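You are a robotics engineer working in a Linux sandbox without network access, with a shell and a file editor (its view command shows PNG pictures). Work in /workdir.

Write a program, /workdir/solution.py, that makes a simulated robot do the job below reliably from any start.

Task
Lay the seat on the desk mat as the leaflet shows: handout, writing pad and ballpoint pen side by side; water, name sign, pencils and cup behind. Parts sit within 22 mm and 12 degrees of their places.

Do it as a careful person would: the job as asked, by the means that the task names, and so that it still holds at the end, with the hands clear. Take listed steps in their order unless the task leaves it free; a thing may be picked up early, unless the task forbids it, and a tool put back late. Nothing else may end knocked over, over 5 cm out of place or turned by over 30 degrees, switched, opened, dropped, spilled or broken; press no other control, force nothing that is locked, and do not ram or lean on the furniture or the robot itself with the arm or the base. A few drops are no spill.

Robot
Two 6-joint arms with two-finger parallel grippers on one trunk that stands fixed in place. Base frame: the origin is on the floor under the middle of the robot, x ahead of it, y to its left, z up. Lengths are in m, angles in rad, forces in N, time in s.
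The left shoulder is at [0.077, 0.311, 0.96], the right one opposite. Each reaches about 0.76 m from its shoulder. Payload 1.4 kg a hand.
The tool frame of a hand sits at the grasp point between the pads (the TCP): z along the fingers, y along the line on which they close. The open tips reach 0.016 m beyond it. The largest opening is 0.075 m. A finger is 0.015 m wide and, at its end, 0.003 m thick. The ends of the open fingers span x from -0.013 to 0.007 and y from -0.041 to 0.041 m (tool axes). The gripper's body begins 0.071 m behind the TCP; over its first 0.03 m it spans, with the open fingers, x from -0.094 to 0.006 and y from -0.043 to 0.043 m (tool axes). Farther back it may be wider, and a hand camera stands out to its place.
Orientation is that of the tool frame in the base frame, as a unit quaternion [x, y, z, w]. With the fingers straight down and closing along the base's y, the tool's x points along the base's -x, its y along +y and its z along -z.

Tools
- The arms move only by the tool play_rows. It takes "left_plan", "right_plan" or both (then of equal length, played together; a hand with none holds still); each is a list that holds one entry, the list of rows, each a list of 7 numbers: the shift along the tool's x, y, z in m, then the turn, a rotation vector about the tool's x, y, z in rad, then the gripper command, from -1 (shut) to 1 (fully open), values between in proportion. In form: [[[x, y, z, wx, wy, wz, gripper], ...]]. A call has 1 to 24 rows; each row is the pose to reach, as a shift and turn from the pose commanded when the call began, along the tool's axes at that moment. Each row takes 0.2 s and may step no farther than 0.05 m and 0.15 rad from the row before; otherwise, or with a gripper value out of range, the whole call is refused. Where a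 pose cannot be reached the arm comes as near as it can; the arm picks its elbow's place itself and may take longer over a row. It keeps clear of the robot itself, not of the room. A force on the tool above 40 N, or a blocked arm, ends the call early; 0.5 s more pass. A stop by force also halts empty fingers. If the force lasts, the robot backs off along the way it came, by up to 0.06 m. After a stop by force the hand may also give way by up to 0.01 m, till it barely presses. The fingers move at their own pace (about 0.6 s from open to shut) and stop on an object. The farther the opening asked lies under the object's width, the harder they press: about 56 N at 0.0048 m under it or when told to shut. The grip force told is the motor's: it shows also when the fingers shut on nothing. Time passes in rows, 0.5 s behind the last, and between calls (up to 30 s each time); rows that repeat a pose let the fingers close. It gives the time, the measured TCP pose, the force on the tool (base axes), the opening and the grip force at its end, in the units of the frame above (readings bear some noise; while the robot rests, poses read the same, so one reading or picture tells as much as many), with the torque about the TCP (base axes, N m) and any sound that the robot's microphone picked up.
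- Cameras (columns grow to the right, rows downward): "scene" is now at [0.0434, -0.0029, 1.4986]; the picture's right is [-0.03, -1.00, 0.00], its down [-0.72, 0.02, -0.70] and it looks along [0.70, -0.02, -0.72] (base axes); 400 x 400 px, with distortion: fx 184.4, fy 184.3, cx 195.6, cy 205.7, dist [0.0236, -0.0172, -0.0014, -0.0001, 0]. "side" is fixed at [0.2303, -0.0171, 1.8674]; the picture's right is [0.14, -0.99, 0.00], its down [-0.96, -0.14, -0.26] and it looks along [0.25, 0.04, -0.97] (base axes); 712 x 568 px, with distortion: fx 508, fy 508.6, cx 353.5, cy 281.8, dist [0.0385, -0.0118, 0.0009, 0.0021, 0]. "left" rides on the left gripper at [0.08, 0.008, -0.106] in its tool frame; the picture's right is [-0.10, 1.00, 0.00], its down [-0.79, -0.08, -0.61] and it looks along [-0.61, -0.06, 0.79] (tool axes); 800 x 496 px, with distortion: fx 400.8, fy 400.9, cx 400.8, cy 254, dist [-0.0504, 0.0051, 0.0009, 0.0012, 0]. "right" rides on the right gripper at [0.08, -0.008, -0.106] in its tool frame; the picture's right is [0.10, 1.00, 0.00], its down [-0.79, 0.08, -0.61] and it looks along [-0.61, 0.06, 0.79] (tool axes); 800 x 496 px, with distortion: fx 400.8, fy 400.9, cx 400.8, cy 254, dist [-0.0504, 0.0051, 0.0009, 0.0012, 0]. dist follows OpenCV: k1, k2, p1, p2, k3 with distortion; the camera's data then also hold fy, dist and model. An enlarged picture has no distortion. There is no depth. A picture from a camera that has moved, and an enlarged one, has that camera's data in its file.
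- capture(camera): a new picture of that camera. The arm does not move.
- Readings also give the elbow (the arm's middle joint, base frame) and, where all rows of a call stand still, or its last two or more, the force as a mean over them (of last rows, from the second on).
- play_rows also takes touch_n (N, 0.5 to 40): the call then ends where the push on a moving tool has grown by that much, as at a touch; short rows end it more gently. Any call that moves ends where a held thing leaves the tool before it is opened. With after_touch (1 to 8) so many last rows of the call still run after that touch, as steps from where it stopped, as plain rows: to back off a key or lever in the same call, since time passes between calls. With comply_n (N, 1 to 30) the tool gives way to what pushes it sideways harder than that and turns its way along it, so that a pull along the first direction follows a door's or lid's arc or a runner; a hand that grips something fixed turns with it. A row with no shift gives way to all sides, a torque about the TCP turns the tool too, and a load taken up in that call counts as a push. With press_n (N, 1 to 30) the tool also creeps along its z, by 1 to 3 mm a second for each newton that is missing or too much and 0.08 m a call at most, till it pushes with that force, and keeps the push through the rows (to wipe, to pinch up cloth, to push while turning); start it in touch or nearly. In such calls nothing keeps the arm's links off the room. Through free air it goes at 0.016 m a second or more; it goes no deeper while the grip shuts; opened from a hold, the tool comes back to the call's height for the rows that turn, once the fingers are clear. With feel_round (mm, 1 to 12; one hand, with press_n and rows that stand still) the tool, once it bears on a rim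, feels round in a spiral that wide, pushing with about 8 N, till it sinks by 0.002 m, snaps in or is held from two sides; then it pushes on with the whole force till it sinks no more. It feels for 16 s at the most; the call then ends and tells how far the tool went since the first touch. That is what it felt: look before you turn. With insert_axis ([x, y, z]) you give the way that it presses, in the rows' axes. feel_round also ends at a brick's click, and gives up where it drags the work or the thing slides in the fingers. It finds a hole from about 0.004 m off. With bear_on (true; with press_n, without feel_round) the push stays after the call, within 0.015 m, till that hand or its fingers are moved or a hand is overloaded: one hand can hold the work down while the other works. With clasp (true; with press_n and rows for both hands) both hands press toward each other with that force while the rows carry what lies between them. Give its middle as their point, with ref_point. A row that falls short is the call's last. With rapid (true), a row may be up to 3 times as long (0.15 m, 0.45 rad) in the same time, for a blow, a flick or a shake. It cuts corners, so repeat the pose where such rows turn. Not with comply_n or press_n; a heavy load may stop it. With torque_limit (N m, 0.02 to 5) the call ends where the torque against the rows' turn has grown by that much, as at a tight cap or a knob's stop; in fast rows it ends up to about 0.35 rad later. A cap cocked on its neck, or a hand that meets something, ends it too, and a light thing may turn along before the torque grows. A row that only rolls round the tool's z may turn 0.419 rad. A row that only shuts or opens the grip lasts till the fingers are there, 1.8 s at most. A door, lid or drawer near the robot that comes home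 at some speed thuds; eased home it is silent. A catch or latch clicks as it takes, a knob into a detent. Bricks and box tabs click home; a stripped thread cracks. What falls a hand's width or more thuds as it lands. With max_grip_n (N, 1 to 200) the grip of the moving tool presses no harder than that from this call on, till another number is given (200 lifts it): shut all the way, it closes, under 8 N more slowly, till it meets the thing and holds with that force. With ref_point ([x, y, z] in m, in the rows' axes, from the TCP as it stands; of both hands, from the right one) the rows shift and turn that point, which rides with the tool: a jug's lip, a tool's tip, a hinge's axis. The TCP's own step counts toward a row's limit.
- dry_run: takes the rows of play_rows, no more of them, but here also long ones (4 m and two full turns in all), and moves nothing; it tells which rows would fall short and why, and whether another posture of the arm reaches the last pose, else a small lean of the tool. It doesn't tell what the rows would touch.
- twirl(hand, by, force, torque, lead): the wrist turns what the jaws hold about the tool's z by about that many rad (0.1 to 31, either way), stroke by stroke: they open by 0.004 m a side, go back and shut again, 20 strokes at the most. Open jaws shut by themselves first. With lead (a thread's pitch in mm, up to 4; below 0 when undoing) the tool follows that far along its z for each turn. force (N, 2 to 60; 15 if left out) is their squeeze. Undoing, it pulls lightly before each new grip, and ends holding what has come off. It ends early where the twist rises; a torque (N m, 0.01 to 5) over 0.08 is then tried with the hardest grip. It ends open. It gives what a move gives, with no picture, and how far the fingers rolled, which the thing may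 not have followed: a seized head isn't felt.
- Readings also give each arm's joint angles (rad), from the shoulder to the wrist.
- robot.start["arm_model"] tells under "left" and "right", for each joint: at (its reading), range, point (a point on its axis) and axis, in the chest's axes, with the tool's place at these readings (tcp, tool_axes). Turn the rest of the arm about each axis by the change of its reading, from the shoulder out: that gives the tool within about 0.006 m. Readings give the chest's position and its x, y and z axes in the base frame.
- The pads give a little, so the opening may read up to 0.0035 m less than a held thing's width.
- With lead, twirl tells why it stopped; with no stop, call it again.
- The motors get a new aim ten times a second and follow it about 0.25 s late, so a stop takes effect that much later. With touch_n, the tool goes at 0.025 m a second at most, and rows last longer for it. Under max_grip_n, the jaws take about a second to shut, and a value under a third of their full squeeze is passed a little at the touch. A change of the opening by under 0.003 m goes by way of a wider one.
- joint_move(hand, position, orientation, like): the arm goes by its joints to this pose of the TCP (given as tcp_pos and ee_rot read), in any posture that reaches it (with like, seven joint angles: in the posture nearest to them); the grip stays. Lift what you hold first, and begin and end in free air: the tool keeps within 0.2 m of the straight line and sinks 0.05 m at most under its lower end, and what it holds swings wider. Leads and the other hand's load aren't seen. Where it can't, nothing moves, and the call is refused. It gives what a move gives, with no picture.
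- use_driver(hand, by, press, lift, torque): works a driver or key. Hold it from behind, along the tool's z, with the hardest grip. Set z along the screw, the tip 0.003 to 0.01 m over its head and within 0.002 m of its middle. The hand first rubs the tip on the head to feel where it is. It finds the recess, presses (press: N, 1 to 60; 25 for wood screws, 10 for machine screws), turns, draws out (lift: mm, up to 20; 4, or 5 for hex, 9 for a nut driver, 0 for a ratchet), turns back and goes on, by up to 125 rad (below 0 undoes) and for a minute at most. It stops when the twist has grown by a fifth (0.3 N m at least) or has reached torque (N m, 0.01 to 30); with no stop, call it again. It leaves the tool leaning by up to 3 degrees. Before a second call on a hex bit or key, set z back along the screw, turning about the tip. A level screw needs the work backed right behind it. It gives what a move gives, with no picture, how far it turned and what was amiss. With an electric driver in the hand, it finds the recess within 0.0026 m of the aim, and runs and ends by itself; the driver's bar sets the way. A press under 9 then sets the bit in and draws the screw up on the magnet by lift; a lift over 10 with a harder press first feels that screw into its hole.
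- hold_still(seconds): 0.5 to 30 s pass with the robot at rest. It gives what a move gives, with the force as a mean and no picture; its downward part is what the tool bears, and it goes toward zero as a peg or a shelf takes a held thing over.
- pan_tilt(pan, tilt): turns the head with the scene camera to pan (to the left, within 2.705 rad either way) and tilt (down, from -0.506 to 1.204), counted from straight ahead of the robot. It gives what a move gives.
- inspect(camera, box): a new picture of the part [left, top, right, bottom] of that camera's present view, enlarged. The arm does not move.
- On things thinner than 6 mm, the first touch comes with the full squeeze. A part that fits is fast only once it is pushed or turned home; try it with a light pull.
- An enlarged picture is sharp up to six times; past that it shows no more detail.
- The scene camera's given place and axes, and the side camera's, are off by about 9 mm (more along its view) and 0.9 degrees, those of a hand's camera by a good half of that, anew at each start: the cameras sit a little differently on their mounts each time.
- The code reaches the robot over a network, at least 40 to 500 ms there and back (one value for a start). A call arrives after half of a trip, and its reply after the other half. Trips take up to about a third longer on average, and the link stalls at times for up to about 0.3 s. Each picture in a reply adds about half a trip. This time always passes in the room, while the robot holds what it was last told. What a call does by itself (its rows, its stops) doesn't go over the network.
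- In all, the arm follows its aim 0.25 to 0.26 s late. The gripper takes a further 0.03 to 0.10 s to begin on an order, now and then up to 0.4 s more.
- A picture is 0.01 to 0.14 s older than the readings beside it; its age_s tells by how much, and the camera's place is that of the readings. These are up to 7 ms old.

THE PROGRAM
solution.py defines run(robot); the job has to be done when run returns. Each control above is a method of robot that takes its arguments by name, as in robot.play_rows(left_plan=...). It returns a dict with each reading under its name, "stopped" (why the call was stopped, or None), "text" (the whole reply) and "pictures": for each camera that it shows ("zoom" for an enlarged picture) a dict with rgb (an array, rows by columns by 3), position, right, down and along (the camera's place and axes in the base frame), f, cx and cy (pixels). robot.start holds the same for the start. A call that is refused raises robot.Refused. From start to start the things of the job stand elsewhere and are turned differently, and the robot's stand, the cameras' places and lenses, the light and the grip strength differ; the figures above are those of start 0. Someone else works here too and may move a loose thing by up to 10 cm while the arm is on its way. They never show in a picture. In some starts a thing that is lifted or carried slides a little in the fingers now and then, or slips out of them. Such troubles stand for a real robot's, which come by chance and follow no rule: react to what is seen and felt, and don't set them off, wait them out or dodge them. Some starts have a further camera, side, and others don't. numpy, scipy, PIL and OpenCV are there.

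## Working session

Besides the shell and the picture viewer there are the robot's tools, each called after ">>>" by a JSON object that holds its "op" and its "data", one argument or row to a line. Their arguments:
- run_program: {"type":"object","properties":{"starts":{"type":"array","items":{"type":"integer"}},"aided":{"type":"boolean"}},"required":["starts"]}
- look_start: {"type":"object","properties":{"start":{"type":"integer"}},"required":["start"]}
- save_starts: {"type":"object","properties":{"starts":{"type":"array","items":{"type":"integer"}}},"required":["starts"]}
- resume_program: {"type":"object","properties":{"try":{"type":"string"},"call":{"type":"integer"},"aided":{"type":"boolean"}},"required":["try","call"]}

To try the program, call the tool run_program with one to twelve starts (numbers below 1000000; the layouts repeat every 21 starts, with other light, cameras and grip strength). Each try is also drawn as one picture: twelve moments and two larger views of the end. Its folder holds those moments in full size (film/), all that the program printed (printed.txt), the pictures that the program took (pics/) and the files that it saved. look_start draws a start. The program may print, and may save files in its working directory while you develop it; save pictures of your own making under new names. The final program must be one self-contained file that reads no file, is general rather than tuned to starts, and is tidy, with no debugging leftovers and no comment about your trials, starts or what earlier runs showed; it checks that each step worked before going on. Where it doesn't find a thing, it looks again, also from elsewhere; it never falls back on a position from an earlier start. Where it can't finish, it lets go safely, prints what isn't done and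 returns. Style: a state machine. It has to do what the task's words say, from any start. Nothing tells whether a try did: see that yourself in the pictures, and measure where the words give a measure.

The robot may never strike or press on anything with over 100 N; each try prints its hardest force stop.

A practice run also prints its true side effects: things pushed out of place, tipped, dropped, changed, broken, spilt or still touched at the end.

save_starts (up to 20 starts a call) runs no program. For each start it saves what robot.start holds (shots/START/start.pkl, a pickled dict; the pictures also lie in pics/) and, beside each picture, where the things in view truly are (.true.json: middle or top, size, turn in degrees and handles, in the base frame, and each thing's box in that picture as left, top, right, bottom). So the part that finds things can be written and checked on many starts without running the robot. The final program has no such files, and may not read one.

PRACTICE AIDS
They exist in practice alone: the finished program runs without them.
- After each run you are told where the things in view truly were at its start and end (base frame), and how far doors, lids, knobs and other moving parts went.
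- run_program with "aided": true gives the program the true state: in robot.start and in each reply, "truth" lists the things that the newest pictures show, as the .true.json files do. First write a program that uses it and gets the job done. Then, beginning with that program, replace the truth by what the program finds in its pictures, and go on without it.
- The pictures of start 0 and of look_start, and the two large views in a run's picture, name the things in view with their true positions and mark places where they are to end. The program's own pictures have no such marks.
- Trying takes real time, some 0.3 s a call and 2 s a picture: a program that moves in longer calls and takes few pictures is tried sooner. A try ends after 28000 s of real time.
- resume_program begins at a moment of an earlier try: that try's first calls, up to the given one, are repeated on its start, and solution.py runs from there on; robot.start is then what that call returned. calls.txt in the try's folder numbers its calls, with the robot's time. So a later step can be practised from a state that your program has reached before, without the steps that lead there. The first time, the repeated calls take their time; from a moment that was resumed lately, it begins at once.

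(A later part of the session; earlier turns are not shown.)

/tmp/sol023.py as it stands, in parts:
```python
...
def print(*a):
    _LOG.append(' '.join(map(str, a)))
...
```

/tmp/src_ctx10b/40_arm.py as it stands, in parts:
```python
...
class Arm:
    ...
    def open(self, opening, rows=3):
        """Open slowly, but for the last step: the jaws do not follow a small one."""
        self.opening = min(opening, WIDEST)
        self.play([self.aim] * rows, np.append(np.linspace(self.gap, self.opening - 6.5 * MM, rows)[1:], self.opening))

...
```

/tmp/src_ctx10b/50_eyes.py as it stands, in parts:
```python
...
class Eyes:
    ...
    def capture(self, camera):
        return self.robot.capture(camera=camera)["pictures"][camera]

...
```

>>> {"op": "run_program", "data": {
  "starts": [254,255,256,257,258,259,260,261,262,263,264,265]
}}

```text
start 254: the program ran to its end; ended at 980 s after 611 calls; force stops 0; side effects: none; picture: runs/036_start254/film.png
truly, at the start (base frame, m): handout booklet middle [0.501, -0.286, 0.832], turned 90.0 degrees; blank writing pad middle [0.496, -0.331, 0.832], turned 93.0 degrees; ballpoint pen middle [0.636, 0.334, 0.77], turned 96.0 degrees; sign foot middle [0.52, 0.037, 0.764], turned 95.0 degrees; name plate middle [0.492, -0.376, 0.798], turned -6.0 degrees; sealed water bottle middle [0.703, -0.262, 0.818], turned -118.0 degrees; pencil block middle [0.384, -0.164, 0.769], turned 107.0 degrees; pencil middle [0.394, -0.425, 0.831], turned -96.0 degrees; pencil middle [0.429, -0.429, 0.831], turned -96.0 degrees; cup holder middle [0.618, 0.014, 0.771], turned 114.0 degrees; guest cup middle [0.416, 0.293, 0.793], turned 130.0 degrees; serving board middle [0.561, 0.285, 0.758], turned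 -84.0 degrees; paper sorter middle [0.493, -0.366, 0.771], turned -96.0 degrees
truly, at the end (base frame, m): handout booklet middle [0.517, 0.089, 0.755], turned -90.0 degrees; blank writing pad middle [0.52, -0.085, 0.756], turned -90.0 degrees; ballpoint pen middle [0.516, -0.197, 0.76], turned 90.0 degrees; sign foot middle [0.676, 0.033, 0.764], turned 90.0 degrees; name plate middle [0.676, 0.044, 0.801], turned 90.0 degrees; sealed water bottle middle [0.674, 0.15, 0.82], turned -73.0 degrees; pencil block middle [0.674, -0.092, 0.77], turned 90.0 degrees; pencil middle [0.673, -0.105, 0.832], turned -29.0 degrees; pencil middle [0.674, -0.077, 0.832], turned -60.0 degrees; cup holder middle [0.665, -0.191, 0.771], turned -90.0 degrees; guest cup middle [0.665, -0.176, 0.795], turned 88.0 degrees
truly, parts that move: head chair seat turns from 0 (shut) to 90 (open) degrees: 0 at the start, 0 to 0 on the way, 0 at the end
CARRY: the right arm was stopped: stopped in row 11 (right hand): the held thing left the tool; the commanded pose is now the measured one
The seat is laid.

start 255: the program ran to its end; ended at 1057 s after 648 calls; force stops 0; side effects: none; picture: runs/036_start255/film.png
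truly, at the start (base frame, m): handout booklet middle [0.462, -0.238, 0.832], turned 98.0 degrees; blank writing pad middle [0.463, -0.283, 0.832], turned 100.0 degrees; ballpoint pen middle [0.582, 0.38, 0.77], turned 86.0 degrees; sign foot middle [0.486, 0.034, 0.764], turned -77.0 degrees; name plate middle [0.464, -0.328, 0.798], turned 1.0 degrees; sealed water bottle middle [0.663, -0.143, 0.82], turned -173.0 degrees; pencil block middle [0.346, -0.146, 0.77], turned -157.0 degrees; pencil middle [0.373, -0.39, 0.831], turned -89.0 degrees; pencil middle [0.409, -0.389, 0.831], turned -89.0 degrees; cup holder middle [0.671, 0.054, 0.771], turned -127.0 degrees; guest cup middle [0.389, 0.38, 0.793], turned -166.0 degrees; serving board middle [0.5, 0.345, 0.758], turned -94.0 degrees; paper sorter middle [0.464, -0.318, 0.771], turned -89.0 degrees
truly, at the end (base frame, m): handout booklet middle [0.466, 0.138, 0.755], turned -90.0 degrees; blank writing pad middle [0.467, -0.03, 0.756], turned -90.0 degrees; ballpoint pen middle [0.46, -0.149, 0.76], turned 90.0 degrees; sign foot middle [0.625, 0.082, 0.764], turned -90.0 degrees; name plate middle [0.622, 0.083, 0.801], turned 90.0 degrees; sealed water bottle middle [0.618, 0.202, 0.82], turned -159.0 degrees; pencil block middle [0.623, -0.052, 0.77], turned -86.0 degrees; pencil middle [0.622, -0.038, 0.832], turned 4.0 degrees; pencil middle [0.625, -0.065, 0.832], turned 19.0 degrees; cup holder middle [0.623, -0.138, 0.771], turned -92.0 degrees; guest cup middle [0.621, -0.126, 0.795], turned 147.0 degrees
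truly, parts that move: head chair seat turns from 0 (shut) to 90 (open) degrees: 0 at the start, 0 to 0 on the way, 0 at the end
PICK: the left arm was stopped: stopped in row 5 (left hand): the held thing left the tool; the commanded pose is now the measured one
CARRY: the cup has left the fingers
The seat is laid.

start 256: the program ran to its end; ended at 808 s after 523 calls; force stops 0; side effects: seat cup broken; picture: runs/036_start256/film.png
truly, at the start (base frame, m): handout booklet middle [0.34, -0.328, 0.832], turned 87.0 degrees; blank writing pad middle [0.337, -0.375, 0.832], turned 96.0 degrees; ballpoint pen middle [0.491, 0.269, 0.77], turned 91.0 degrees; sign foot middle [0.457, 0.325, 0.761], turned -11.0 degrees; name plate middle [0.335, -0.42, 0.798], turned -3.0 degrees; sealed water bottle middle [0.506, -0.324, 0.818], turned -15.0 degrees; pencil block middle [0.341, -0.579, 0.767], turned 25.0 degrees; pencil middle [0.24, -0.475, 0.831], turned -93.0 degrees; pencil middle [0.276, -0.477, 0.831], turned -93.0 degrees; cup holder middle [0.55, -0.009, 0.771], turned 97.0 degrees; guest cup middle [0.328, 0.233, 0.793], turned 171.0 degrees; serving board middle [0.412, 0.227, 0.758], turned -89.0 degrees; paper sorter middle [0.336, -0.41, 0.771], turned -93.0 degrees
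truly, at the end (base frame, m): handout booklet middle [0.366, 0.037, 0.755], turned -90.0 degrees; blank writing pad middle [0.364, -0.136, 0.756], turned -90.0 degrees; ballpoint pen middle [0.364, -0.248, 0.76], turned 90.0 degrees; sign foot middle [0.527, -0.017, 0.764], turned -90.0 degrees; name plate middle [0.527, -0.016, 0.801], turned 90.0 degrees; sealed water bottle middle [0.52, 0.098, 0.82], turned 31.0 degrees; pencil block middle [0.523, -0.144, 0.77], turned -90.0 degrees; pencil middle [0.523, -0.157, 0.832], turned -89.0 degrees; pencil middle [0.523, -0.13, 0.832], turned -119.0 degrees; cup holder middle [0.522, -0.239, 0.771], turned -91.0 degrees; guest cup middle [0.523, -0.225, 0.795], turned 168.0 degrees; paper sorter middle [0.336, -0.409, 0.771], turned -93.0 degrees
truly, parts that move: head chair seat turns from 0 (shut) to 90 (open) degrees: 0 at the start, 0 to 0 on the way, 0 at the end
The seat is laid.

start 257: the program ran to its end; ended at 932 s after 576 calls; force stops 0; side effects: none; picture: runs/036_start257/film.png
truly, at the start (base frame, m): handout booklet middle [0.434, -0.262, 0.832], turned 99.0 degrees; blank writing pad middle [0.436, -0.307, 0.832], turned 101.0 degrees; ballpoint pen middle [0.59, 0.388, 0.77], turned 91.0 degrees; sign foot middle [0.478, -0.001, 0.764], turned -74.0 degrees; name plate middle [0.437, -0.352, 0.798], turned 2.0 degrees; sealed water bottle middle [0.58, -0.331, 0.818], turned 103.0 degrees; pencil block middle [0.528, -0.158, 0.77], turned 82.0 degrees; pencil middle [0.348, -0.415, 0.831], turned -88.0 degrees; pencil middle [0.384, -0.414, 0.831], turned -88.0 degrees; cup holder middle [0.642, 0.201, 0.771], turned -28.0 degrees; guest cup middle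 [0.42, 0.332, 0.793], turned -146.0 degrees; serving board middle [0.511, 0.347, 0.758], turned -89.0 degrees; paper sorter middle [0.437, -0.342, 0.771], turned -88.0 degrees
truly, at the end (base frame, m): handout booklet middle [0.468, 0.138, 0.755], turned -91.0 degrees; blank writing pad middle [0.469, -0.035, 0.756], turned -90.0 degrees; ballpoint pen middle [0.467, -0.147, 0.76], turned 90.0 degrees; sign foot middle [0.614, 0.082, 0.764], turned -84.0 degrees; name plate middle [0.614, 0.086, 0.801], turned 96.0 degrees; sealed water bottle middle [0.622, 0.199, 0.82], turned 104.0 degrees; pencil block middle [0.623, -0.05, 0.77], turned 90.0 degrees; pencil middle [0.623, -0.035, 0.832], turned 16.0 degrees; pencil middle [0.623, -0.064, 0.832], turned -44.0 degrees; cup holder middle [0.625, -0.137, 0.771], turned -90.0 degrees; guest cup middle [0.623, -0.123, 0.795], turned -178.0 degrees; paper sorter middle [0.437, -0.342, 0.771], turned -88.0 degrees
truly, parts that move: head chair seat turns from 0 (shut) to 90 (open) degrees: 0 at the start, 0 to 0 on the way, 0 at the end
The seat is laid.

start 258: the program ran to its end; ended at 954 s after 631 calls; force stops 0; side effects: none; picture: runs/036_start258/film.png
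truly, at the start (base frame, m): handout booklet middle [0.441, -0.262, 0.832], turned 103.0 degrees; blank writing pad middle [0.446, -0.307, 0.832], turned 105.0 degrees; ballpoint pen middle [0.566, 0.367, 0.77], turned 90.0 degrees; sign foot middle [0.424, 0.035, 0.764], turned 99.0 degrees; name plate middle [0.451, -0.352, 0.798], turned 6.0 degrees; sealed water bottle middle [0.416, -0.164, 0.82], turned 92.0 degrees; pencil block middle [0.598, -0.089, 0.77], turned -37.0 degrees; pencil middle [0.366, -0.422, 0.831], turned -84.0 degrees; pencil middle [0.402, -0.418, 0.831], turned -84.0 degrees; cup holder middle [0.532, 0.046, 0.771], turned 30.0 degrees; guest cup middle [0.384, 0.328, 0.793], turned -105.0 degrees; desk mat middle [0.505, 0.025, 0.751], turned -90.0 degrees; paper sorter middle [0.45, -0.342, 0.771], turned -84.0 degrees; serving board middle [0.486, 0.326, 0.758], turned -90.0 degrees
truly, at the end (base frame, m): handout booklet middle [0.468, 0.139, 0.755], turned -90.0 degrees; blank writing pad middle [0.467, -0.035, 0.756], turned -90.0 degrees; ballpoint pen middle [0.464, -0.149, 0.76], turned 90.0 degrees; sign foot middle [0.623, 0.084, 0.764], turned 93.0 degrees; name plate middle [0.622, 0.09, 0.801], turned 93.0 degrees; sealed water bottle middle [0.62, 0.196, 0.82], turned 122.0 degrees; pencil block middle [0.624, -0.047, 0.77], turned -90.0 degrees; pencil middle [0.626, -0.057, 0.832], turned -88.0 degrees; pencil middle [0.626, -0.029, 0.832], turned -45.0 degrees; cup holder middle [0.619, -0.139, 0.771], turned -89.0 degrees; guest cup middle [0.618, -0.124, 0.795], turned -148.0 degrees
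truly, parts that move: head chair seat turns from 0 (shut) to 90 (open) degrees: 0 at the start, 0 to 0 on the way, 0 at the end
The seat is laid.

start 259: the program ran to its end; ended at 1089 s after 557 calls; force stops 0; side effects: none; picture: runs/036_start259/film.png
truly, at the start (base frame, m): handout booklet middle [0.387, -0.186, 0.832], turned 99.0 degrees; blank writing pad middle [0.386, -0.231, 0.832], turned 98.0 degrees; ballpoint pen middle [0.534, 0.421, 0.77], turned 90.0 degrees; sign foot middle [0.57, 0.327, 0.766], turned 81.0 degrees; name plate middle [0.385, -0.276, 0.798], turned -1.0 degrees; sealed water bottle middle [0.548, -0.461, 0.776], turned -151.0 degrees; pencil block middle [0.652, -0.146, 0.767], turned 158.0 degrees; pencil middle [0.292, -0.335, 0.831], turned -91.0 degrees; pencil middle [0.328, -0.335, 0.831], turned -91.0 degrees; cup holder middle [0.487, 0.15, 0.771], turned 126.0 degrees; guest cup middle [0.313, 0.398, 0.793], turned -86.0 degrees; paper sorter middle [0.385, -0.266, 0.771], turned -91.0 degrees; serving board middle [0.455, 0.38, 0.758], turned -90.0 degrees
truly, at the end (base frame, m): handout booklet middle [0.416, 0.188, 0.755], turned -90.0 degrees; blank writing pad middle [0.417, 0.015, 0.756], turned -90.0 degrees; ballpoint pen middle [0.417, -0.099, 0.76], turned 90.0 degrees; sign foot middle [0.573, 0.13, 0.764], turned -90.0 degrees; name plate middle [0.573, 0.128, 0.801], turned 90.0 degrees; sealed water bottle middle [0.572, 0.252, 0.82], turned 132.0 degrees; pencil block middle [0.574, 0.004, 0.77], turned -91.0 degrees; pencil middle [0.575, 0.017, 0.832], turned -60.0 degrees; pencil middle [0.574, -0.01, 0.832], turned -30.0 degrees; cup holder middle [0.571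, -0.087, 0.771], turned -90.0 degrees; guest cup middle [0.572, -0.073, 0.795], turned -43.0 degrees; serving board middle [0.455, 0.38, 0.758], turned -90.0 degrees; paper sorter middle [0.386, -0.265, 0.771], turned -91.0 degrees
truly, parts that move: head chair seat turns from 0 (shut) to 90 (open) degrees: 0 at the start, 0 to 0 on the way, 0 at the end
The seat is laid.

start 260: the program ran to its end; ended at 1014 s after 697 calls; force stops 0; side effects: none; picture: runs/036_start260/film.png
truly, at the start (base frame, m): handout booklet middle [0.397, -0.132, 0.832], turned 151.0 degrees; blank writing pad middle [0.398, -0.177, 0.832], turned 105.0 degrees; ballpoint pen middle [0.522, 0.484, 0.77], turned 90.0 degrees; sign foot middle [0.536, 0.122, 0.764], turned 55.0 degrees; name plate middle [0.4, -0.222, 0.798], turned 2.0 degrees; sealed water bottle middle [0.37, -0.489, 0.817], turned 64.0 degrees; pencil block middle [0.383, -0.339, 0.771], turned 86.0 degrees; pencil middle [0.31, -0.285, 0.831], turned -88.0 degrees; pencil middle [0.346, -0.284, 0.831], turned -88.0 degrees; cup holder middle [0.428, 0.256, 0.771], turned 20.0 degrees; guest cup middle [0.308, 0.462, 0.793], turned -43.0 degrees; serving board middle [0.442, 0.443, 0.758], turned -90.0 degrees; paper sorter middle [0.4, -0.212, 0.771], turned -88.0 degrees; gel pen middle [0.607, -0.643, 0.755], turned 92.0 degrees
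truly, at the end (base frame, m): handout booklet middle [0.418, 0.24, 0.755], turned -90.0 degrees; blank writing pad middle [0.416, 0.064, 0.756], turned -90.0 degrees; ballpoint pen middle [0.419, -0.049, 0.76], turned 90.0 degrees; sign foot middle [0.572, 0.182, 0.764], turned -86.0 degrees; name plate middle [0.572, 0.184, 0.801], turned 94.0 degrees; sealed water bottle middle [0.573, 0.301, 0.82], turned 155.0 degrees; pencil block middle [0.574, 0.051, 0.77], turned 89.0 degrees; pencil middle [0.574, 0.065, 0.832], turned -44.0 degrees; pencil middle [0.573, 0.037, 0.832], turned -17.0 degrees; cup holder middle [0.574, -0.036, 0.771], turned -90.0 degrees; guest cup middle [0.576, -0.022, 0.795], turned -118.0 degrees; serving board middle [0.442, 0.443, 0.758], turned -90.0 degrees
truly, parts that move: head chair seat turns from 0 (shut) to 90 (open) degrees: 0 at the start, 0 to 0 on the way, 0 at the end
PICK: the fingers missed the name plate
PICK: the fingers missed the name plate
The seat is laid.

start 261: the program ran to its end; ended at 1122 s after 599 calls; force stops 0; side effects: none; picture: runs/036_start261/film.png
truly, at the start (base frame, m): handout booklet middle [0.494, -0.332, 0.832], turned 91.0 degrees; blank writing pad middle [0.489, -0.376, 0.832], turned 93.0 degrees; ballpoint pen middle [0.654, 0.281, 0.77], turned 88.0 degrees; sign foot middle [0.726, 0.173, 0.766], turned 61.0 degrees; name plate middle [0.485, -0.421, 0.798], turned -6.0 degrees; sealed water bottle middle [0.619, -0.245, 0.82], turned -107.0 degrees; pencil block middle [0.449, -0.244, 0.77], turned 18.0 degrees; pencil middle [0.387, -0.472, 0.831], turned -96.0 degrees; pencil middle [0.423, -0.475, 0.831], turned -96.0 degrees; cup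 holder middle [0.541, 0.044, 0.771], turned -45.0 degrees; guest cup middle [0.449, 0.247, 0.793], turned -92.0 degrees; paper sorter middle [0.486, -0.411, 0.771], turned -96.0 degrees; serving board middle [0.574, 0.243, 0.758], turned -92.0 degrees
truly, at the end (base frame, m): handout booklet middle [0.518, 0.038, 0.755], turned -90.0 degrees; blank writing pad middle [0.517, -0.132, 0.756], turned -90.0 degrees; ballpoint pen middle [0.511, -0.249, 0.76], turned 90.0 degrees; sign foot middle [0.674, -0.02, 0.764], turned -90.0 degrees; name plate middle [0.671, -0.014, 0.801], turned 90.0 degrees; sealed water bottle middle [0.668, 0.093, 0.82], turned -77.0 degrees; pencil block middle [0.668, -0.148, 0.77], turned -89.0 degrees; pencil middle [0.667, -0.135, 0.832], turned -14.0 degrees; pencil middle [0.668, -0.163, 0.832], turned -30.0 degrees; cup holder middle [0.672, -0.235, 0.771], turned -92.0 degrees; guest cup middle [0.672, -0.223, 0.795], turned -111.0 degrees; paper sorter middle [0.486, -0.411, 0.771], turned -96.0 degrees
truly, parts that move: head chair seat turns from 0 (shut) to 90 (open) degrees: 0 at the start, 0 to 0 on the way, 0 at the end
The seat is laid.

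start 262: the program ran to its end; ended at 986 s after 607 calls; force stops 0; side effects: none; picture: runs/036_start262/film.png
truly, at the start (base frame, m): handout booklet middle [0.483, -0.181, 0.832], turned 96.0 degrees; blank writing pad middle [0.482, -0.226, 0.832], turned 98.0 degrees; ballpoint pen middle [0.623, 0.439, 0.77], turned 91.0 degrees; sign foot middle [0.721, 0.152, 0.764], turned 94.0 degrees; name plate middle [0.482, -0.271, 0.798], turned -1.0 degrees; sealed water bottle middle [0.742, -0.042, 0.818], turned 55.0 degrees; pencil block middle [0.433, -0.462, 0.767], turned 66.0 degrees; pencil middle [0.389, -0.33, 0.831], turned -91.0 degrees; pencil middle [0.425, -0.33, 0.831], turned -91.0 degrees; cup holder middle [0.404, 0.273, 0.771], turned 83.0 degrees; guest cup middle [0.419, 0.393, 0.793], turned -89.0 degrees; serving board middle [0.544, 0.396, 0.758], turned -89.0 degrees; paper sorter middle [0.482, -0.261, 0.771], turned -91.0 degrees
truly, at the end (base frame, m): handout booklet middle [0.518, 0.188, 0.755], turned -90.0 degrees; blank writing pad middle [0.519, 0.016, 0.756], turned -90.0 degrees; ballpoint pen middle [0.516, -0.1, 0.76], turned 90.0 degrees; sign foot middle [0.687, 0.133, 0.764], turned 93.0 degrees; name plate middle [0.687, 0.13, 0.801], turned 93.0 degrees; sealed water bottle middle [0.675, 0.252, 0.82], turned 100.0 degrees; pencil block middle [0.67, 0.008, 0.77], turned 90.0 degrees; pencil middle [0.67, -0.006, 0.832], turned 2.0 degrees; pencil middle [0.67, 0.022, 0.832], turned 16.0 degrees; cup holder middle [0.667, -0.086, 0.771], turned -91.0 degrees; guest cup middle [0.668, -0.073, 0.795], turned -162.0 degrees
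truly, parts that move: head chair seat turns from 0 (shut) to 90 (open) degrees: 0 at the start, 0 to 0 on the way, 0 at the end
The seat is laid.

start 263: the program ran to its end; ended at 863 s after 566 calls; force stops 0; side effects: none; picture: runs/036_start263/film.png
truly, at the start (base frame, m): handout booklet middle [0.448, -0.185, 0.832], turned 96.0 degrees; blank writing pad middle [0.448, -0.23, 0.832], turned 99.0 degrees; ballpoint pen middle [0.584, 0.421, 0.77], turned 90.0 degrees; sign foot middle [0.553, 0.336, 0.766], turned -105.0 degrees; name plate middle [0.448, -0.275, 0.798], turned 0.0 degrees; sealed water bottle middle [0.541, -0.46, 0.817], turned -68.0 degrees; pencil block middle [0.632, -0.122, 0.77], turned 44.0 degrees; pencil middle [0.356, -0.335, 0.831], turned -90.0 degrees; pencil middle [0.392, -0.335, 0.831], turned -90.0 degrees; cup holder middle [0.539, 0.091, 0.771], turned 148.0 degrees; guest cup middle [0.456, 0.403, 0.793], turned 66.0 degrees; desk mat middle [0.505, 0.075, 0.751], turned -90.0 degrees; paper sorter middle [0.448, -0.265, 0.771], turned -90.0 degrees; serving board middle [0.505, 0.38, 0.758], turned -90.0 degrees
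truly, at the end (base frame, m): handout booklet middle [0.467, 0.185, 0.755], turned -90.0 degrees; blank writing pad middle [0.469, 0.015, 0.756], turned -90.0 degrees; ballpoint pen middle [0.46, -0.095, 0.76], turned 90.0 degrees; sign foot middle [0.627, 0.131, 0.764], turned 90.0 degrees; name plate middle [0.624, 0.138, 0.801], turned 90.0 degrees; sealed water bottle middle [0.623, 0.252, 0.82], turned 7.0 degrees; pencil block middle [0.62, 0.003, 0.77], turned -90.0 degrees; pencil middle [0.621, 0.017, 0.832], turned -1.0 degrees; pencil middle [0.617, -0.012, 0.832], turned 30.0 degrees; cup holder middle [0.627, -0.087, 0.771], turned -93.0 degrees; guest cup middle [0.629, -0.073, 0.795], turned 108.0 degrees
truly, parts that move: head chair seat turns from 0 (shut) to 90 (open) degrees: 0 at the start, 0 to 0 on the way, 0 at the end
The seat is laid.

start 264: the program ran to its end; ended at 989 s after 581 calls; force stops 0; side effects: none; picture: runs/036_start264/film.png
truly, at the start (base frame, m): handout booklet middle [0.398, -0.185, 0.832], turned 96.0 degrees; blank writing pad middle [0.398, -0.23, 0.832], turned 99.0 degrees; ballpoint pen middle [0.534, 0.421, 0.77], turned 90.0 degrees; sign foot middle [0.582, 0.274, 0.765], turned 103.0 degrees; name plate middle [0.398, -0.275, 0.798], turned 0.0 degrees; sealed water bottle middle [0.328, -0.43, 0.817], turned 58.0 degrees; pencil block middle [0.387, -0.15, 0.769], turned -1.0 degrees; pencil middle [0.306, -0.335, 0.831], turned -90.0 degrees; pencil middle [0.342, -0.335, 0.831], turned -90.0 degrees; cup holder middle [0.296, 0.246, 0.771], turned 161.0 degrees; guest cup middle [0.4, 0.394, 0.793], turned 139.0 degrees; desk mat middle [0.455, 0.075, 0.751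], turned -90.0 degrees; paper sorter middle [0.398, -0.265, 0.771], turned -90.0 degrees; serving board middle [0.455, 0.38, 0.758], turned -90.0 degrees
truly, at the end (base frame, m): handout booklet middle [0.417, 0.193, 0.755], turned -90.0 degrees; blank writing pad middle [0.418, 0.014, 0.756], turned -90.0 degrees; ballpoint pen middle [0.416, -0.094, 0.76], turned 90.0 degrees; sign foot middle [0.577, 0.128, 0.764], turned 90.0 degrees; name plate middle [0.574, 0.128, 0.801], turned 90.0 degrees; sealed water bottle middle [0.57, 0.248, 0.82], turned 73.0 degrees; pencil block middle [0.564, 0.0, 0.77], turned 92.0 degrees; pencil middle [0.563, -0.013, 0.832], turned -42.0 degrees; pencil middle [0.565, 0.017, 0.832], turned -57.0 degrees; cup holder middle [0.573, -0.083, 0.771], turned -90.0 degrees; guest cup middle [0.575, -0.071, 0.795], turned -175.0 degrees; serving board middle [0.455, 0.38, 0.758], turned -90.0 degrees
truly, parts that move: head chair seat turns from 0 (shut) to 90 (open) degrees: 0 at the start, 0 to 0 on the way, 0 at the end
The seat is laid.

start 265: the program ran to its end; ended at 995 s after 553 calls; force stops 0; side effects: none; picture: runs/036_start265/film.png
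truly, at the start (base frame, m): handout booklet middle [0.398, -0.285, 0.832], turned 96.0 degrees; blank writing pad middle [0.398, -0.33, 0.832], turned 99.0 degrees; ballpoint pen middle [0.535, 0.348, 0.77], turned 98.0 degrees; sign foot middle [0.43, 0.071, 0.764], turned -106.0 degrees; name plate middle [0.398, -0.375, 0.798], turned 0.0 degrees; sealed water bottle middle [0.495, -0.507, 0.817], turned 180.0 degrees; pencil block middle [0.571, -0.23, 0.77], turned 48.0 degrees; pencil middle [0.306, -0.435, 0.831], turned -90.0 degrees; pencil middle [0.342, -0.435, 0.831], turned -90.0 degrees; cup holder middle [0.599, 0.092, 0.771], turned -65.0 degrees; guest cup middle [0.339, 0.278, 0.793], turned -82.0 degrees; serving board middle [0.463, 0.296, 0.758], turned -82.0 degrees; paper sorter middle [0.398, -0.365, 0.771], turned -90.0 degrees
truly, at the end (base frame, m): handout booklet middle [0.417, 0.089, 0.755], turned -90.0 degrees; blank writing pad middle [0.42, -0.082, 0.756], turned -91.0 degrees; ballpoint pen middle [0.419, -0.197, 0.76], turned 90.0 degrees; sign foot middle [0.571, 0.031, 0.764], turned -91.0 degrees; name plate middle [0.574, 0.031, 0.801], turned 89.0 degrees; sealed water bottle middle [0.57, 0.141, 0.82], turned -91.0 degrees; pencil block middle [0.571, -0.097, 0.77], turned 90.0 degrees; pencil middle [0.572, -0.11, 0.832], turned -104.0 degrees; pencil middle [0.575, -0.081, 0.832], turned -29.0 degrees; cup holder middle [0.575, -0.187, 0.771], turned -90.0 degrees; guest cup middle [0.577, -0.174, 0.795], turned -98.0 degrees; paper sorter middle [0.399, -0.364, 0.771], turned -90.0 degrees
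truly, parts that move: head chair seat turns from 0 (shut) to 90 (open) degrees: 0 at the start, 0 to 0 on the way, 0 at the end
The seat is laid.
```

```bash
cd /workdir; ls runs/036_start256; tail -n 62 runs/036_start256/calls.txt | grep -v inspect | tr '\n' ';'; cat dev/g8.py; python dev/g8.py 03[245] | cut -c1-150 | head -40
```

```text
calls.txt
film
film.png
pics
printed.txt
solution.py
import glob,pickle,sys
for d in sorted(glob.glob('runs/'+sys.argv[1]+'*')):
    R=pickle.load(open(d+'/record.pkl','rb')); o=''
    for i,(n,k,r) in enumerate(R):
        if 3<k.get('max_grip_n',0)<12:
            h='left' if 'left_plan' in k else 'right'; f=lambda r:f"{r[h+'_finger_gap']*1e3:.1f}/{r[h+'_grasp_force']} "
            o+=f(r)
            if 'max_grip_n' not in R[i+1][1]: o+='> '+f(R[i+1][2])+f(R[i+2][2])+f(R[i+3][2])+'| '
    print(d[14:],o)
191 62.1/2.7 60.0/3.5 60.0/4.1 > 60.0/3.7 60.0/3.4 60.0/3.6 | 
192 62.0/2.3 62.7/0.1 62.1/1.9 > 62.2/2.0 62.2/2.5 62.2/2.0 | 
193 61.4/2.7 62.2/0.0 60.0/3.4 60.0/3.3 > 60.0/3.7 62.5/0.1 59.2/0.1 | 59.7/3.4 59.7/3.5 > 59.7/3.6 59.7/3.0 59.7/3.7 | 
194 59.8/3.4 59.6/2.9 > 60.1/2.9 59.9/2.8 59.9/3.2 | 
195 61.1/9.2 59.5/1.8 59.5/1.4 > 59.5/2.2 59.5/1.8 59.5/1.9 | 61.4/2.0 59.7/2.0 59.7/2.1 > 59.7/1.6 59.7/1.8 59.7/2.0 | 
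196 63.5/9.9 60.2/2.9 60.2/2.9 > 60.2/3.4 60.2/3.7 60.2/3.1 | 
197 62.8/3.2 59.5/4.4 59.8/2.7 > 59.8/3.6 59.8/2.8 59.8/3.4 | 
198 60.3/3.7 59.8/3.5 > 59.7/3.0 59.7/2.7 59.7/3.4 | 
199 63.6/3.9 59.8/2.7 59.8/3.1 > 59.8/3.5 59.8/3.3 59.8/3.6 | 
200 61.3/2.8 62.2/0.1 59.9/3.4 59.9/3.4 > 59.9/3.3 59.9/3.7 59.9/3.4 | 
201 58.8/6.8 60.7/6.3 60.0/2.9 > 60.0/3.8 60.0/3.6 60.0/3.2 | 
202 61.3/2.3 62.2/0.0 59.7/2.8 59.7/3.2 > 59.7/3.0 59.7/3.8 59.7/3.4 | 
230 60.4/2.8 60.2/2.9 > 60.2/2.9 60.2/3.0 60.2/3.2 | 
231 62.9/7.6 62.7/0.0 60.3/3.9 60.3/3.0 > 60.3/3.3 60.3/3.7 60.3/3.0 | 
232 62.6/2.7 59.5/3.9 59.5/3.7 > 59.5/3.8 59.5/4.3 59.5/3.8 | 
233 61.6/2.7 70.5/0.1 61.4/2.8 60.1/4.0 59.7/3.6 > 59.7/3.7 59.7/2.7 59.7/2.4 | 
234 61.7/2.7 62.3/0.0 59.9/2.9 59.9/2.9 > 59.9/3.6 59.9/3.1 59.9/3.7 | 
235 62.7/2.2 62.0/0.6 > 59.7/3.8 59.7/4.1 59.7/3.6 | 
236 62.3/2.7 62.5/13.1 > 59.8/3.1 59.6/2.9 59.6/3.7 | 
237 60.0/3.2 59.7/1.3 > 59.6/1.8 59.6/1.4 59.6/1.5 | 61.6/9.7 59.5/3.2 59.5/3.1 > 59.5/2.9 59.5/3.2 59.5/2.9 | 
238 63.0/2.8 59.6/1.3 59.4/1.8 > 59.4/2.0 59.4/2.4 59.4/2.0 | 
239 61.9/2.3 61.1/4.6 > 60.1/3.1 60.2/3.3 60.2/2.9 | 
240 61.6/3.0 62.2/0.1 61.5/12.4 > 59.8/3.4 59.8/3.0 59.8/2.7 | 
241 61.9/2.3 62.8/0.0 59.9/3.0 59.9/3.3 > 59.9/3.4 60.0/3.3 60.0/2.8 | 
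242 59.2/5.4 60.8/5.5 60.6/2.7 > 60.6/2.7 60.6/2.9 60.6/2.7 | 
243 62.8/1.6 62.2/17.4 > 59.9/4.1 59.8/3.1 59.8/3.8 | 
244 62.1/3.0 59.9/2.8 59.8/2.6 > 59.8/1.9 59.8/1.6 59.8/1.9 | 
245 60.5/2.3 61.7/0.0 59.3/2.8 59.3/3.1 > 59.3/3.5 59.3/3.0 59.3/2.9 | 62.3/1.6 59.4/3.4 59.4/4.3 > 59.4/3.6 59.4/3.4 59.4/4.1 | 
246 61.9/7.3 60.0/3.0 59.9/3.1 > 59.9/2.6 59.9/2.9 59.9/2.9 | 
247 61.5/2.1 62.4/0.4 59.5/2.5 59.5/2.7 > 59.5/3.1 59.5/2.8 59.5/3.1 | 
248 60.0/2.7 64.7/3.4 63.1/0.0 59.5/3.8 59.5/3.4 > 59.5/2.8 59.5/3.1 59.5/2.7 | 
249 60.9/3.3 60.1/3.2 > 60.1/3.6 60.1/3.5 60.1/3.3 | 
250 59.9/3.3 59.9/3.2 > 59.9/2.9 59.9/2.9 59.9/2.5 | 60.0/6.2 59.6/3.8 > 59.6/3.6 59.6/3.8 59.6/3.3 | 
251 59.8/7.2 63.0/0.2 60.1/3.5 59.8/3.3 > 59.8/3.1 59.8/2.9 59.8/2.9 | 
252 60.5/8.8 59.6/4.1 > 59.6/3.3 59.6/3.4 59.6/3.7 | 
253 61.2/2.4 60.2/2.0 63.2/15.0 57.4/4.0 59.4/1.7 59.4/2.3 > 59.4/1.9 59.4/2.0 59.4/2.0 | 
```

```bash
cd /workdir && cp solution.py /tmp/final_036.py && cat > solution.py <<'P'
def run(robot):
    r = robot.start
    for h in ("left", "right"):
        print(h, r[h + "_tcp_pos"], r[h + "_ee_rot"], r[h + "_finger_gap"], r[h + "_grasp_force"], r[h + "_contact_force"])
    print(r["stopped"], r["text"][:300])
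P
grep -n "^CUP\|^HOLDER" -A3 src/20_shapes.py | cut -c1-200; sed -n 36,66p src/70_planner.py
```

```text
96:HOLDER = Shape([turned([(28, 0), (33.2, 35.5), (32.2, 37.5)], "blue"),
97-                Solid([(x * MM, y * MM, z * MM) for y in (-3, 3) for x, z in
98-                       ((30, 8), (33, 33), (50, 33), (56, 29), (59, 21), (56, 13), (49, 8))], "blue")],
99-               creases=False)
--
102:CUP = Shape([turned([(23.4, 0), (29.4, 42.5)], "white"), turned([(29.4, 42.5), (32.4, 64)], "red"),
103-             turned([(32.4, 64), (33.9, 74.5)], "white")], [turned([(24, 0), (34.4, 76)])], key="red")

@dataclass(eq=False)
class Move:
    """One arm takes a thing from start to end; hold is the tool's pose in the thing's frame."""
    thing: Thing
    arm: Arm
    grips: Grips
    hold: np.ndarray
    start: Stop
    end: Stop
    blockers: list
    keep_clear: tuple = ()

    @property
    def release(self):
        return min(self.grips.width[1] + 7 * MM, WIDEST)

    @property
    def load(self):
        """The thing as balls of no size, in the tool frame."""
        return np.insert(carry(inv(self.hold), self.thing.shape.cloud), 3, 0, axis=1)

    def is_gripped(self):
        return self.grips.width[0] < self.arm.gap < self.grips.width[1] and self.arm.is_holding

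    def over_mouth(self, height):
        """The tool's pose when the thing's lower end is this high over the mouth of the berth that it is to go into."""
        return self.end.pose @ pose((self.end.berth.depth + height) * UP) @ self.hold

    def room_needed(self):
        return (self.thing.solids(self.end.pose) + self.thing.solids(self.thing.final_pose)
```

>>> {"op": "resume_program", "data": {
  "try": "036_start256",
  "call": 484
}}

```text
start 256: the program ran to its end; ended at 749 s after 0 calls; force stops 0; side effects: seat cup broken; seat cup is still touched; picture: runs/037_start256/film.png
truly, at the start (base frame, m): handout booklet middle [0.34, -0.328, 0.832], turned 87.0 degrees; blank writing pad middle [0.337, -0.375, 0.832], turned 96.0 degrees; ballpoint pen middle [0.491, 0.269, 0.77], turned 91.0 degrees; sign foot middle [0.457, 0.325, 0.761], turned -11.0 degrees; name plate middle [0.335, -0.42, 0.798], turned -3.0 degrees; sealed water bottle middle [0.506, -0.324, 0.818], turned -15.0 degrees; pencil block middle [0.341, -0.579, 0.767], turned 25.0 degrees; pencil middle [0.24, -0.475, 0.831], turned -93.0 degrees; pencil middle [0.276, -0.477, 0.831], turned -93.0 degrees; cup holder middle [0.55, -0.009, 0.771], turned 97.0 degrees; guest cup middle [0.328, 0.233, 0.793], turned 171.0 degrees; serving board middle [0.412, 0.227, 0.758], turned -89.0 degrees; paper sorter middle [0.336, -0.41, 0.771], turned -93.0 degrees
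truly, at the end (base frame, m): handout booklet middle [0.366, 0.037, 0.755], turned -90.0 degrees; blank writing pad middle [0.364, -0.136, 0.756], turned -90.0 degrees; ballpoint pen middle [0.364, -0.248, 0.76], turned 90.0 degrees; sign foot middle [0.527, -0.017, 0.764], turned -90.0 degrees; name plate middle [0.527, -0.016, 0.801], turned 90.0 degrees; sealed water bottle middle [0.52, 0.098, 0.82], turned 31.0 degrees; pencil block middle [0.523, -0.144, 0.77], turned -90.0 degrees; pencil middle [0.523, -0.157, 0.832], turned -89.0 degrees; pencil middle [0.523, -0.13, 0.832], turned -119.0 degrees; cup holder middle [0.522, -0.239, 0.771], turned -91.0 degrees; guest cup middle [0.329, 0.233, 0.793], turned 170.0 degrees; serving board middle [0.412, 0.227, 0.758], turned -89.0 degrees; desk mat middle [0.405, -0.075, 0.751], turned -90.0 degrees
truly, parts that move: head chair seat turns from 0 (shut) to 90 (open) degrees: 0 at the start, 0 to 0 on the way, 0 at the end
left [0.145, 0.5578, 1.02] [-0.579, 0.802, 0.086, 0.118] 0.0002 30.6 [0.5, -1.1, -0.2]
right [0.3186, 0.2421, 0.8435] [-0.455, 0.829, 0.182, 0.271] 0.0596 1.6 [-0.6, -0.5, -0.4]
None time: 749.1
left_tcp_pos: [0.145, 0.5578, 1.02]
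left_ee_rot: [-0.579, 0.802, 0.086, 0.118]
left_contact_force: [0.5, -1.1, -0.2]
left_mean force: [0.03, -0.34, -0.24]
left_ft_torque: [-0.02, 0.0, 0.03]
left_finger_gap: 0.0002
left_grasp_force: 30.6
left_joint angles: [-1.253, -0.096, 0.0, 1.749, 1.1
```

```bash
cd /workdir && cat > dev/cupx.py <<'P'
"""cupx.py 'python list of (openings mm, max_grip_n)' -> test solution.py"""
import sys
open('/workdir/solution.py','w').write(f'''import numpy as np
def run(robot):
    h={sys.argv[2] if len(sys.argv)>2 else "right"!r}; o=''
    for gaps,n in {sys.argv[1]}:
        r=robot.play_rows(**{{h+'_plan':[[[0]*6+[float(2*g/75-1)] for g in gaps]]}},**(dict(max_grip_n=n) if n else {{}}))
        o+=f"{{gaps[-1]:.1f}}:{{r[h+'_finger_gap']*1e3:.1f}}/{{r[h+'_grasp_force']}}@{{r['time']%100:.1f}}{{'!' if r['stopped'] else ''}}{{r.get('sound','')}} "
    print(o)
''')
P
python dev/cupx.py "[([59.5]*2,4.5)]*3"
```

```text
(no output)
```

>>> {"op": "resume_program", "data": {
  "try": "036_start256",
  "call": 481
}}

```text
start 256: the program ran to its end; ended at 749 s after 3 calls; force stops 0; side effects: seat cup broken; seat cup is still touched; picture: runs/038_start256/film.png
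truly, at the start (base frame, m): handout booklet middle [0.34, -0.328, 0.832], turned 87.0 degrees; blank writing pad middle [0.337, -0.375, 0.832], turned 96.0 degrees; ballpoint pen middle [0.491, 0.269, 0.77], turned 91.0 degrees; sign foot middle [0.457, 0.325, 0.761], turned -11.0 degrees; name plate middle [0.335, -0.42, 0.798], turned -3.0 degrees; sealed water bottle middle [0.506, -0.324, 0.818], turned -15.0 degrees; pencil block middle [0.341, -0.579, 0.767], turned 25.0 degrees; pencil middle [0.24, -0.475, 0.831], turned -93.0 degrees; pencil middle [0.276, -0.477, 0.831], turned -93.0 degrees; cup holder middle [0.55, -0.009, 0.771], turned 97.0 degrees; guest cup middle [0.328, 0.233, 0.793], turned 171.0 degrees; serving board middle [0.412, 0.227, 0.758], turned -89.0 degrees; paper sorter middle [0.336, -0.41, 0.771], turned -93.0 degrees
truly, at the end (base frame, m): handout booklet middle [0.366, 0.037, 0.755], turned -90.0 degrees; blank writing pad middle [0.364, -0.136, 0.756], turned -90.0 degrees; ballpoint pen middle [0.364, -0.248, 0.76], turned 90.0 degrees; sign foot middle [0.527, -0.017, 0.764], turned -90.0 degrees; name plate middle [0.527, -0.016, 0.801], turned 90.0 degrees; sealed water bottle middle [0.52, 0.098, 0.82], turned 31.0 degrees; pencil block middle [0.523, -0.144, 0.77], turned -90.0 degrees; pencil middle [0.523, -0.157, 0.832], turned -89.0 degrees; pencil middle [0.523, -0.13, 0.832], turned -119.0 degrees; cup holder middle [0.522, -0.239, 0.771], turned -91.0 degrees; guest cup middle [0.329, 0.233, 0.793], turned 170.0 degrees; serving board middle [0.412, 0.227, 0.758], turned -89.0 degrees; desk mat middle [0.405, -0.075, 0.751], turned -90.0 degrees
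truly, parts that move: head chair seat turns from 0 (shut) to 90 (open) degrees: 0 at the start, 0 to 0 on the way, 0 at the end
59.5:63.0/1.8@46.5! 59.5:59.2/0.0@48.1! 59.5:59.4/0.8@49.1
```

```bash
cd /workdir && python dev/cupx.py "[(np.linspace(a,b,13)[1:],200) for a,b in ((75,69.1),(69.1,65.9),(65.9,62.7),(62.7,59.5))]+[([59.5]*2,0)]"
```

```text
(no output)
```

>>> {"op": "resume_program", "data": {
  "try": "036_start256",
  "call": 481
}}

```text
start 256: the program ran to its end; ended at 766 s after 5 calls; force stops 0; side effects: seat cup is still touched; picture: runs/039_start256/film.png
truly, at the start (base frame, m): handout booklet middle [0.34, -0.328, 0.832], turned 87.0 degrees; blank writing pad middle [0.337, -0.375, 0.832], turned 96.0 degrees; ballpoint pen middle [0.491, 0.269, 0.77], turned 91.0 degrees; sign foot middle [0.457, 0.325, 0.761], turned -11.0 degrees; name plate middle [0.335, -0.42, 0.798], turned -3.0 degrees; sealed water bottle middle [0.506, -0.324, 0.818], turned -15.0 degrees; pencil block middle [0.341, -0.579, 0.767], turned 25.0 degrees; pencil middle [0.24, -0.475, 0.831], turned -93.0 degrees; pencil middle [0.276, -0.477, 0.831], turned -93.0 degrees; cup holder middle [0.55, -0.009, 0.771], turned 97.0 degrees; guest cup middle [0.328, 0.233, 0.793], turned 171.0 degrees; serving board middle [0.412, 0.227, 0.758], turned -89.0 degrees; paper sorter middle [0.336, -0.41, 0.771], turned -93.0 degrees
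truly, at the end (base frame, m): handout booklet middle [0.366, 0.037, 0.755], turned -90.0 degrees; blank writing pad middle [0.364, -0.136, 0.756], turned -90.0 degrees; ballpoint pen middle [0.364, -0.248, 0.76], turned 90.0 degrees; sign foot middle [0.527, -0.017, 0.764], turned -90.0 degrees; name plate middle [0.527, -0.016, 0.801], turned 90.0 degrees; sealed water bottle middle [0.52, 0.098, 0.82], turned 31.0 degrees; pencil block middle [0.523, -0.144, 0.77], turned -90.0 degrees; pencil middle [0.523, -0.157, 0.832], turned -89.0 degrees; pencil middle [0.523, -0.13, 0.832], turned -119.0 degrees; cup holder middle [0.522, -0.239, 0.771], turned -91.0 degrees; guest cup middle [0.329, 0.233, 0.793], turned 169.0 degrees; serving board middle [0.412, 0.227, 0.758], turned -89.0 degrees; desk mat middle [0.405, -0.075, 0.751], turned -90.0 degrees
69.1:69.0/0.1@49.7 65.9:66.0/0.7@53.5 62.7:62.6/1.9@62.5 59.5:64.0/0.1@64.6! 59.5:60.0/3.1@65.9
```

```bash
cd /workdir; python dev/cupx.py "[([62.5]*2,25)]*3+[([59.4]*2,25)]*3"
```

```text
(no output)
```

>>> {"op": "resume_program", "data": {
  "try": "036_start256",
  "call": 481
}}

```text
start 256: the program ran to its end; ended at 753 s after 6 calls; force stops 0; side effects: seat cup broken; seat cup is still touched; picture: runs/040_start256/film.png
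truly, at the start (base frame, m): handout booklet middle [0.34, -0.328, 0.832], turned 87.0 degrees; blank writing pad middle [0.337, -0.375, 0.832], turned 96.0 degrees; ballpoint pen middle [0.491, 0.269, 0.77], turned 91.0 degrees; sign foot middle [0.457, 0.325, 0.761], turned -11.0 degrees; name plate middle [0.335, -0.42, 0.798], turned -3.0 degrees; sealed water bottle middle [0.506, -0.324, 0.818], turned -15.0 degrees; pencil block middle [0.341, -0.579, 0.767], turned 25.0 degrees; pencil middle [0.24, -0.475, 0.831], turned -93.0 degrees; pencil middle [0.276, -0.477, 0.831], turned -93.0 degrees; cup holder middle [0.55, -0.009, 0.771], turned 97.0 degrees; guest cup middle [0.328, 0.233, 0.793], turned 171.0 degrees; serving board middle [0.412, 0.227, 0.758], turned -89.0 degrees; paper sorter middle [0.336, -0.41, 0.771], turned -93.0 degrees
truly, at the end (base frame, m): handout booklet middle [0.366, 0.037, 0.755], turned -90.0 degrees; blank writing pad middle [0.364, -0.136, 0.756], turned -90.0 degrees; ballpoint pen middle [0.364, -0.248, 0.76], turned 90.0 degrees; sign foot middle [0.527, -0.017, 0.764], turned -90.0 degrees; name plate middle [0.527, -0.016, 0.801], turned 90.0 degrees; sealed water bottle middle [0.52, 0.098, 0.82], turned 31.0 degrees; pencil block middle [0.523, -0.144, 0.77], turned -90.0 degrees; pencil middle [0.523, -0.157, 0.832], turned -89.0 degrees; pencil middle [0.523, -0.13, 0.832], turned -119.0 degrees; cup holder middle [0.522, -0.239, 0.771], turned -91.0 degrees; guest cup middle [0.329, 0.232, 0.794], turned 169.0 degrees; serving board middle [0.412, 0.227, 0.758], turned -89.0 degrees; desk mat middle [0.405, -0.075, 0.751], turned -90.0 degrees
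62.5:60.3/6.4@47.3 62.5:62.5/1.1@48.9 62.5:62.5/1.5@49.9 59.4:62.9/0.0@51.0! 59.4:59.7/0.0@52.1! 59.4:59.3/1.6@53.1
```

```bash
cd /workdir && cat > solution.py <<'P'
import numpy as np
def run(robot):
    def go(h,gaps,n,dz=0,k=3):
        t=robot.capture(camera='scene')['time'] if k else 0
        r=robot.play_rows(**{h+'_plan':[[[0,0,dz*(i%2==0)*(len(gaps)%2==0 or len(gaps)==1 or i<len(gaps)-1),0,0,0,float(2*g/75-1)] for i,g in enumerate(gaps)]]},max_grip_n=n)
        o=f"{h[0]} n{n} {len(gaps)}x>{gaps[-1]:.1f}{'m' if dz else ''}{'!' if r['stopped'] else ''}: "
        for i in range(k):
            o+=f"{r['time']-t:.1f}s {r[h+'_finger_gap']*1e3:.1f}/{r[h+'_grasp_force']} "
            r=robot.capture(camera='scene')
        if k: print(o)
    for n in (200,25,4.5):
        for dz in (0,0.002):
            go('left',[75]*3,200,0,0); go('left',[62.5],n,dz,5)
        go('left',[59.3],n,0.002,4)
    for g in (69,65.8,62.6): go('right',[g],200,0,4)
P
```

```text
(no output)
```

>>> {"op": "resume_program", "data": {
  "try": "036_start256",
  "call": 481
}}

```text
start 256: the program crashed; ended at 747 s after 2 calls; force stops 0; side effects: seat cup is still touched; picture: runs/041_start256/film.png
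truly, at the start (base frame, m): handout booklet middle [0.34, -0.328, 0.832], turned 87.0 degrees; blank writing pad middle [0.337, -0.375, 0.832], turned 96.0 degrees; ballpoint pen middle [0.491, 0.269, 0.77], turned 91.0 degrees; sign foot middle [0.457, 0.325, 0.761], turned -11.0 degrees; name plate middle [0.335, -0.42, 0.798], turned -3.0 degrees; sealed water bottle middle [0.506, -0.324, 0.818], turned -15.0 degrees; pencil block middle [0.341, -0.579, 0.767], turned 25.0 degrees; pencil middle [0.24, -0.475, 0.831], turned -93.0 degrees; pencil middle [0.276, -0.477, 0.831], turned -93.0 degrees; cup holder middle [0.55, -0.009, 0.771], turned 97.0 degrees; guest cup middle [0.328, 0.233, 0.793], turned 171.0 degrees; serving board middle [0.412, 0.227, 0.758], turned -89.0 degrees; paper sorter middle [0.336, -0.41, 0.771], turned -93.0 degrees
truly, at the end (base frame, m): handout booklet middle [0.366, 0.037, 0.755], turned -90.0 degrees; blank writing pad middle [0.364, -0.136, 0.756], turned -90.0 degrees; ballpoint pen middle [0.364, -0.248, 0.76], turned 90.0 degrees; sign foot middle [0.527, -0.017, 0.764], turned -90.0 degrees; name plate middle [0.527, -0.016, 0.801], turned 90.0 degrees; sealed water bottle middle [0.52, 0.098, 0.82], turned 31.0 degrees; pencil block middle [0.523, -0.144, 0.77], turned -90.0 degrees; pencil middle [0.523, -0.157, 0.832], turned -89.0 degrees; pencil middle [0.523, -0.13, 0.832], turned -119.0 degrees; cup holder middle [0.522, -0.239, 0.771], turned -91.0 degrees; guest cup middle [0.329, 0.233, 0.793], turned 171.0 degrees; serving board middle [0.412, 0.227, 0.758], turned -89.0 degrees; desk mat middle [0.405, -0.075, 0.751], turned -90.0 degrees
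Traceback (most recent call last):
  File "solution.py", line 13, in run
    go('left',[75]*3,200,0,0); go('left',[62.5],n,dz,5)
                               ~~^^^^^^^^^^^^^^^^^^^^^^
  File "solution.py", line 4, in go
    t=robot.capture(camera='scene')['time'] if k else 0
      ~~~~~~~~~~~~~~~~~~~~~~~~~~~~~^^^^^^^^
KeyError: 'time'
```

```bash
cd /workdir && cat > solution.py <<'P'
def run(robot):
    sign=[1]
    def go(h,g,rows,n,dz=0):
        t=robot.hold_still(seconds=0.5)['time']; sign[0]*=-1 if dz else 1
        r=robot.play_rows(**{h+'_plan':[[[0,0,sign[0]*dz*(i+1),0,0,0,float(2*g/75-1)] for i in range(rows)]]},max_grip_n=n)
        return f"{r['time']-t:.1f}s:{r[h+'_finger_gap']*1e3:.1f}/{r[h+'_grasp_force']}{'!' if r['stopped'] else ''}"
    for n in (200,25,4.5):
        for a in (75,65.7):
            o=[]
            for rows,dz in ((1,.002),(2,.002),(3,.002),(4,.002),(5,.002),(1,0),(1,0),(2,0),(2,0)):
                go('left',a,6,200); o.append(go('left',62.5,rows,n,dz))
            print(n,a,*o)
    for g in (69,65.8,62.6): print(g,*[go('right',g,1,200) for _ in range(3)])
P
```

```text
(no output)
```

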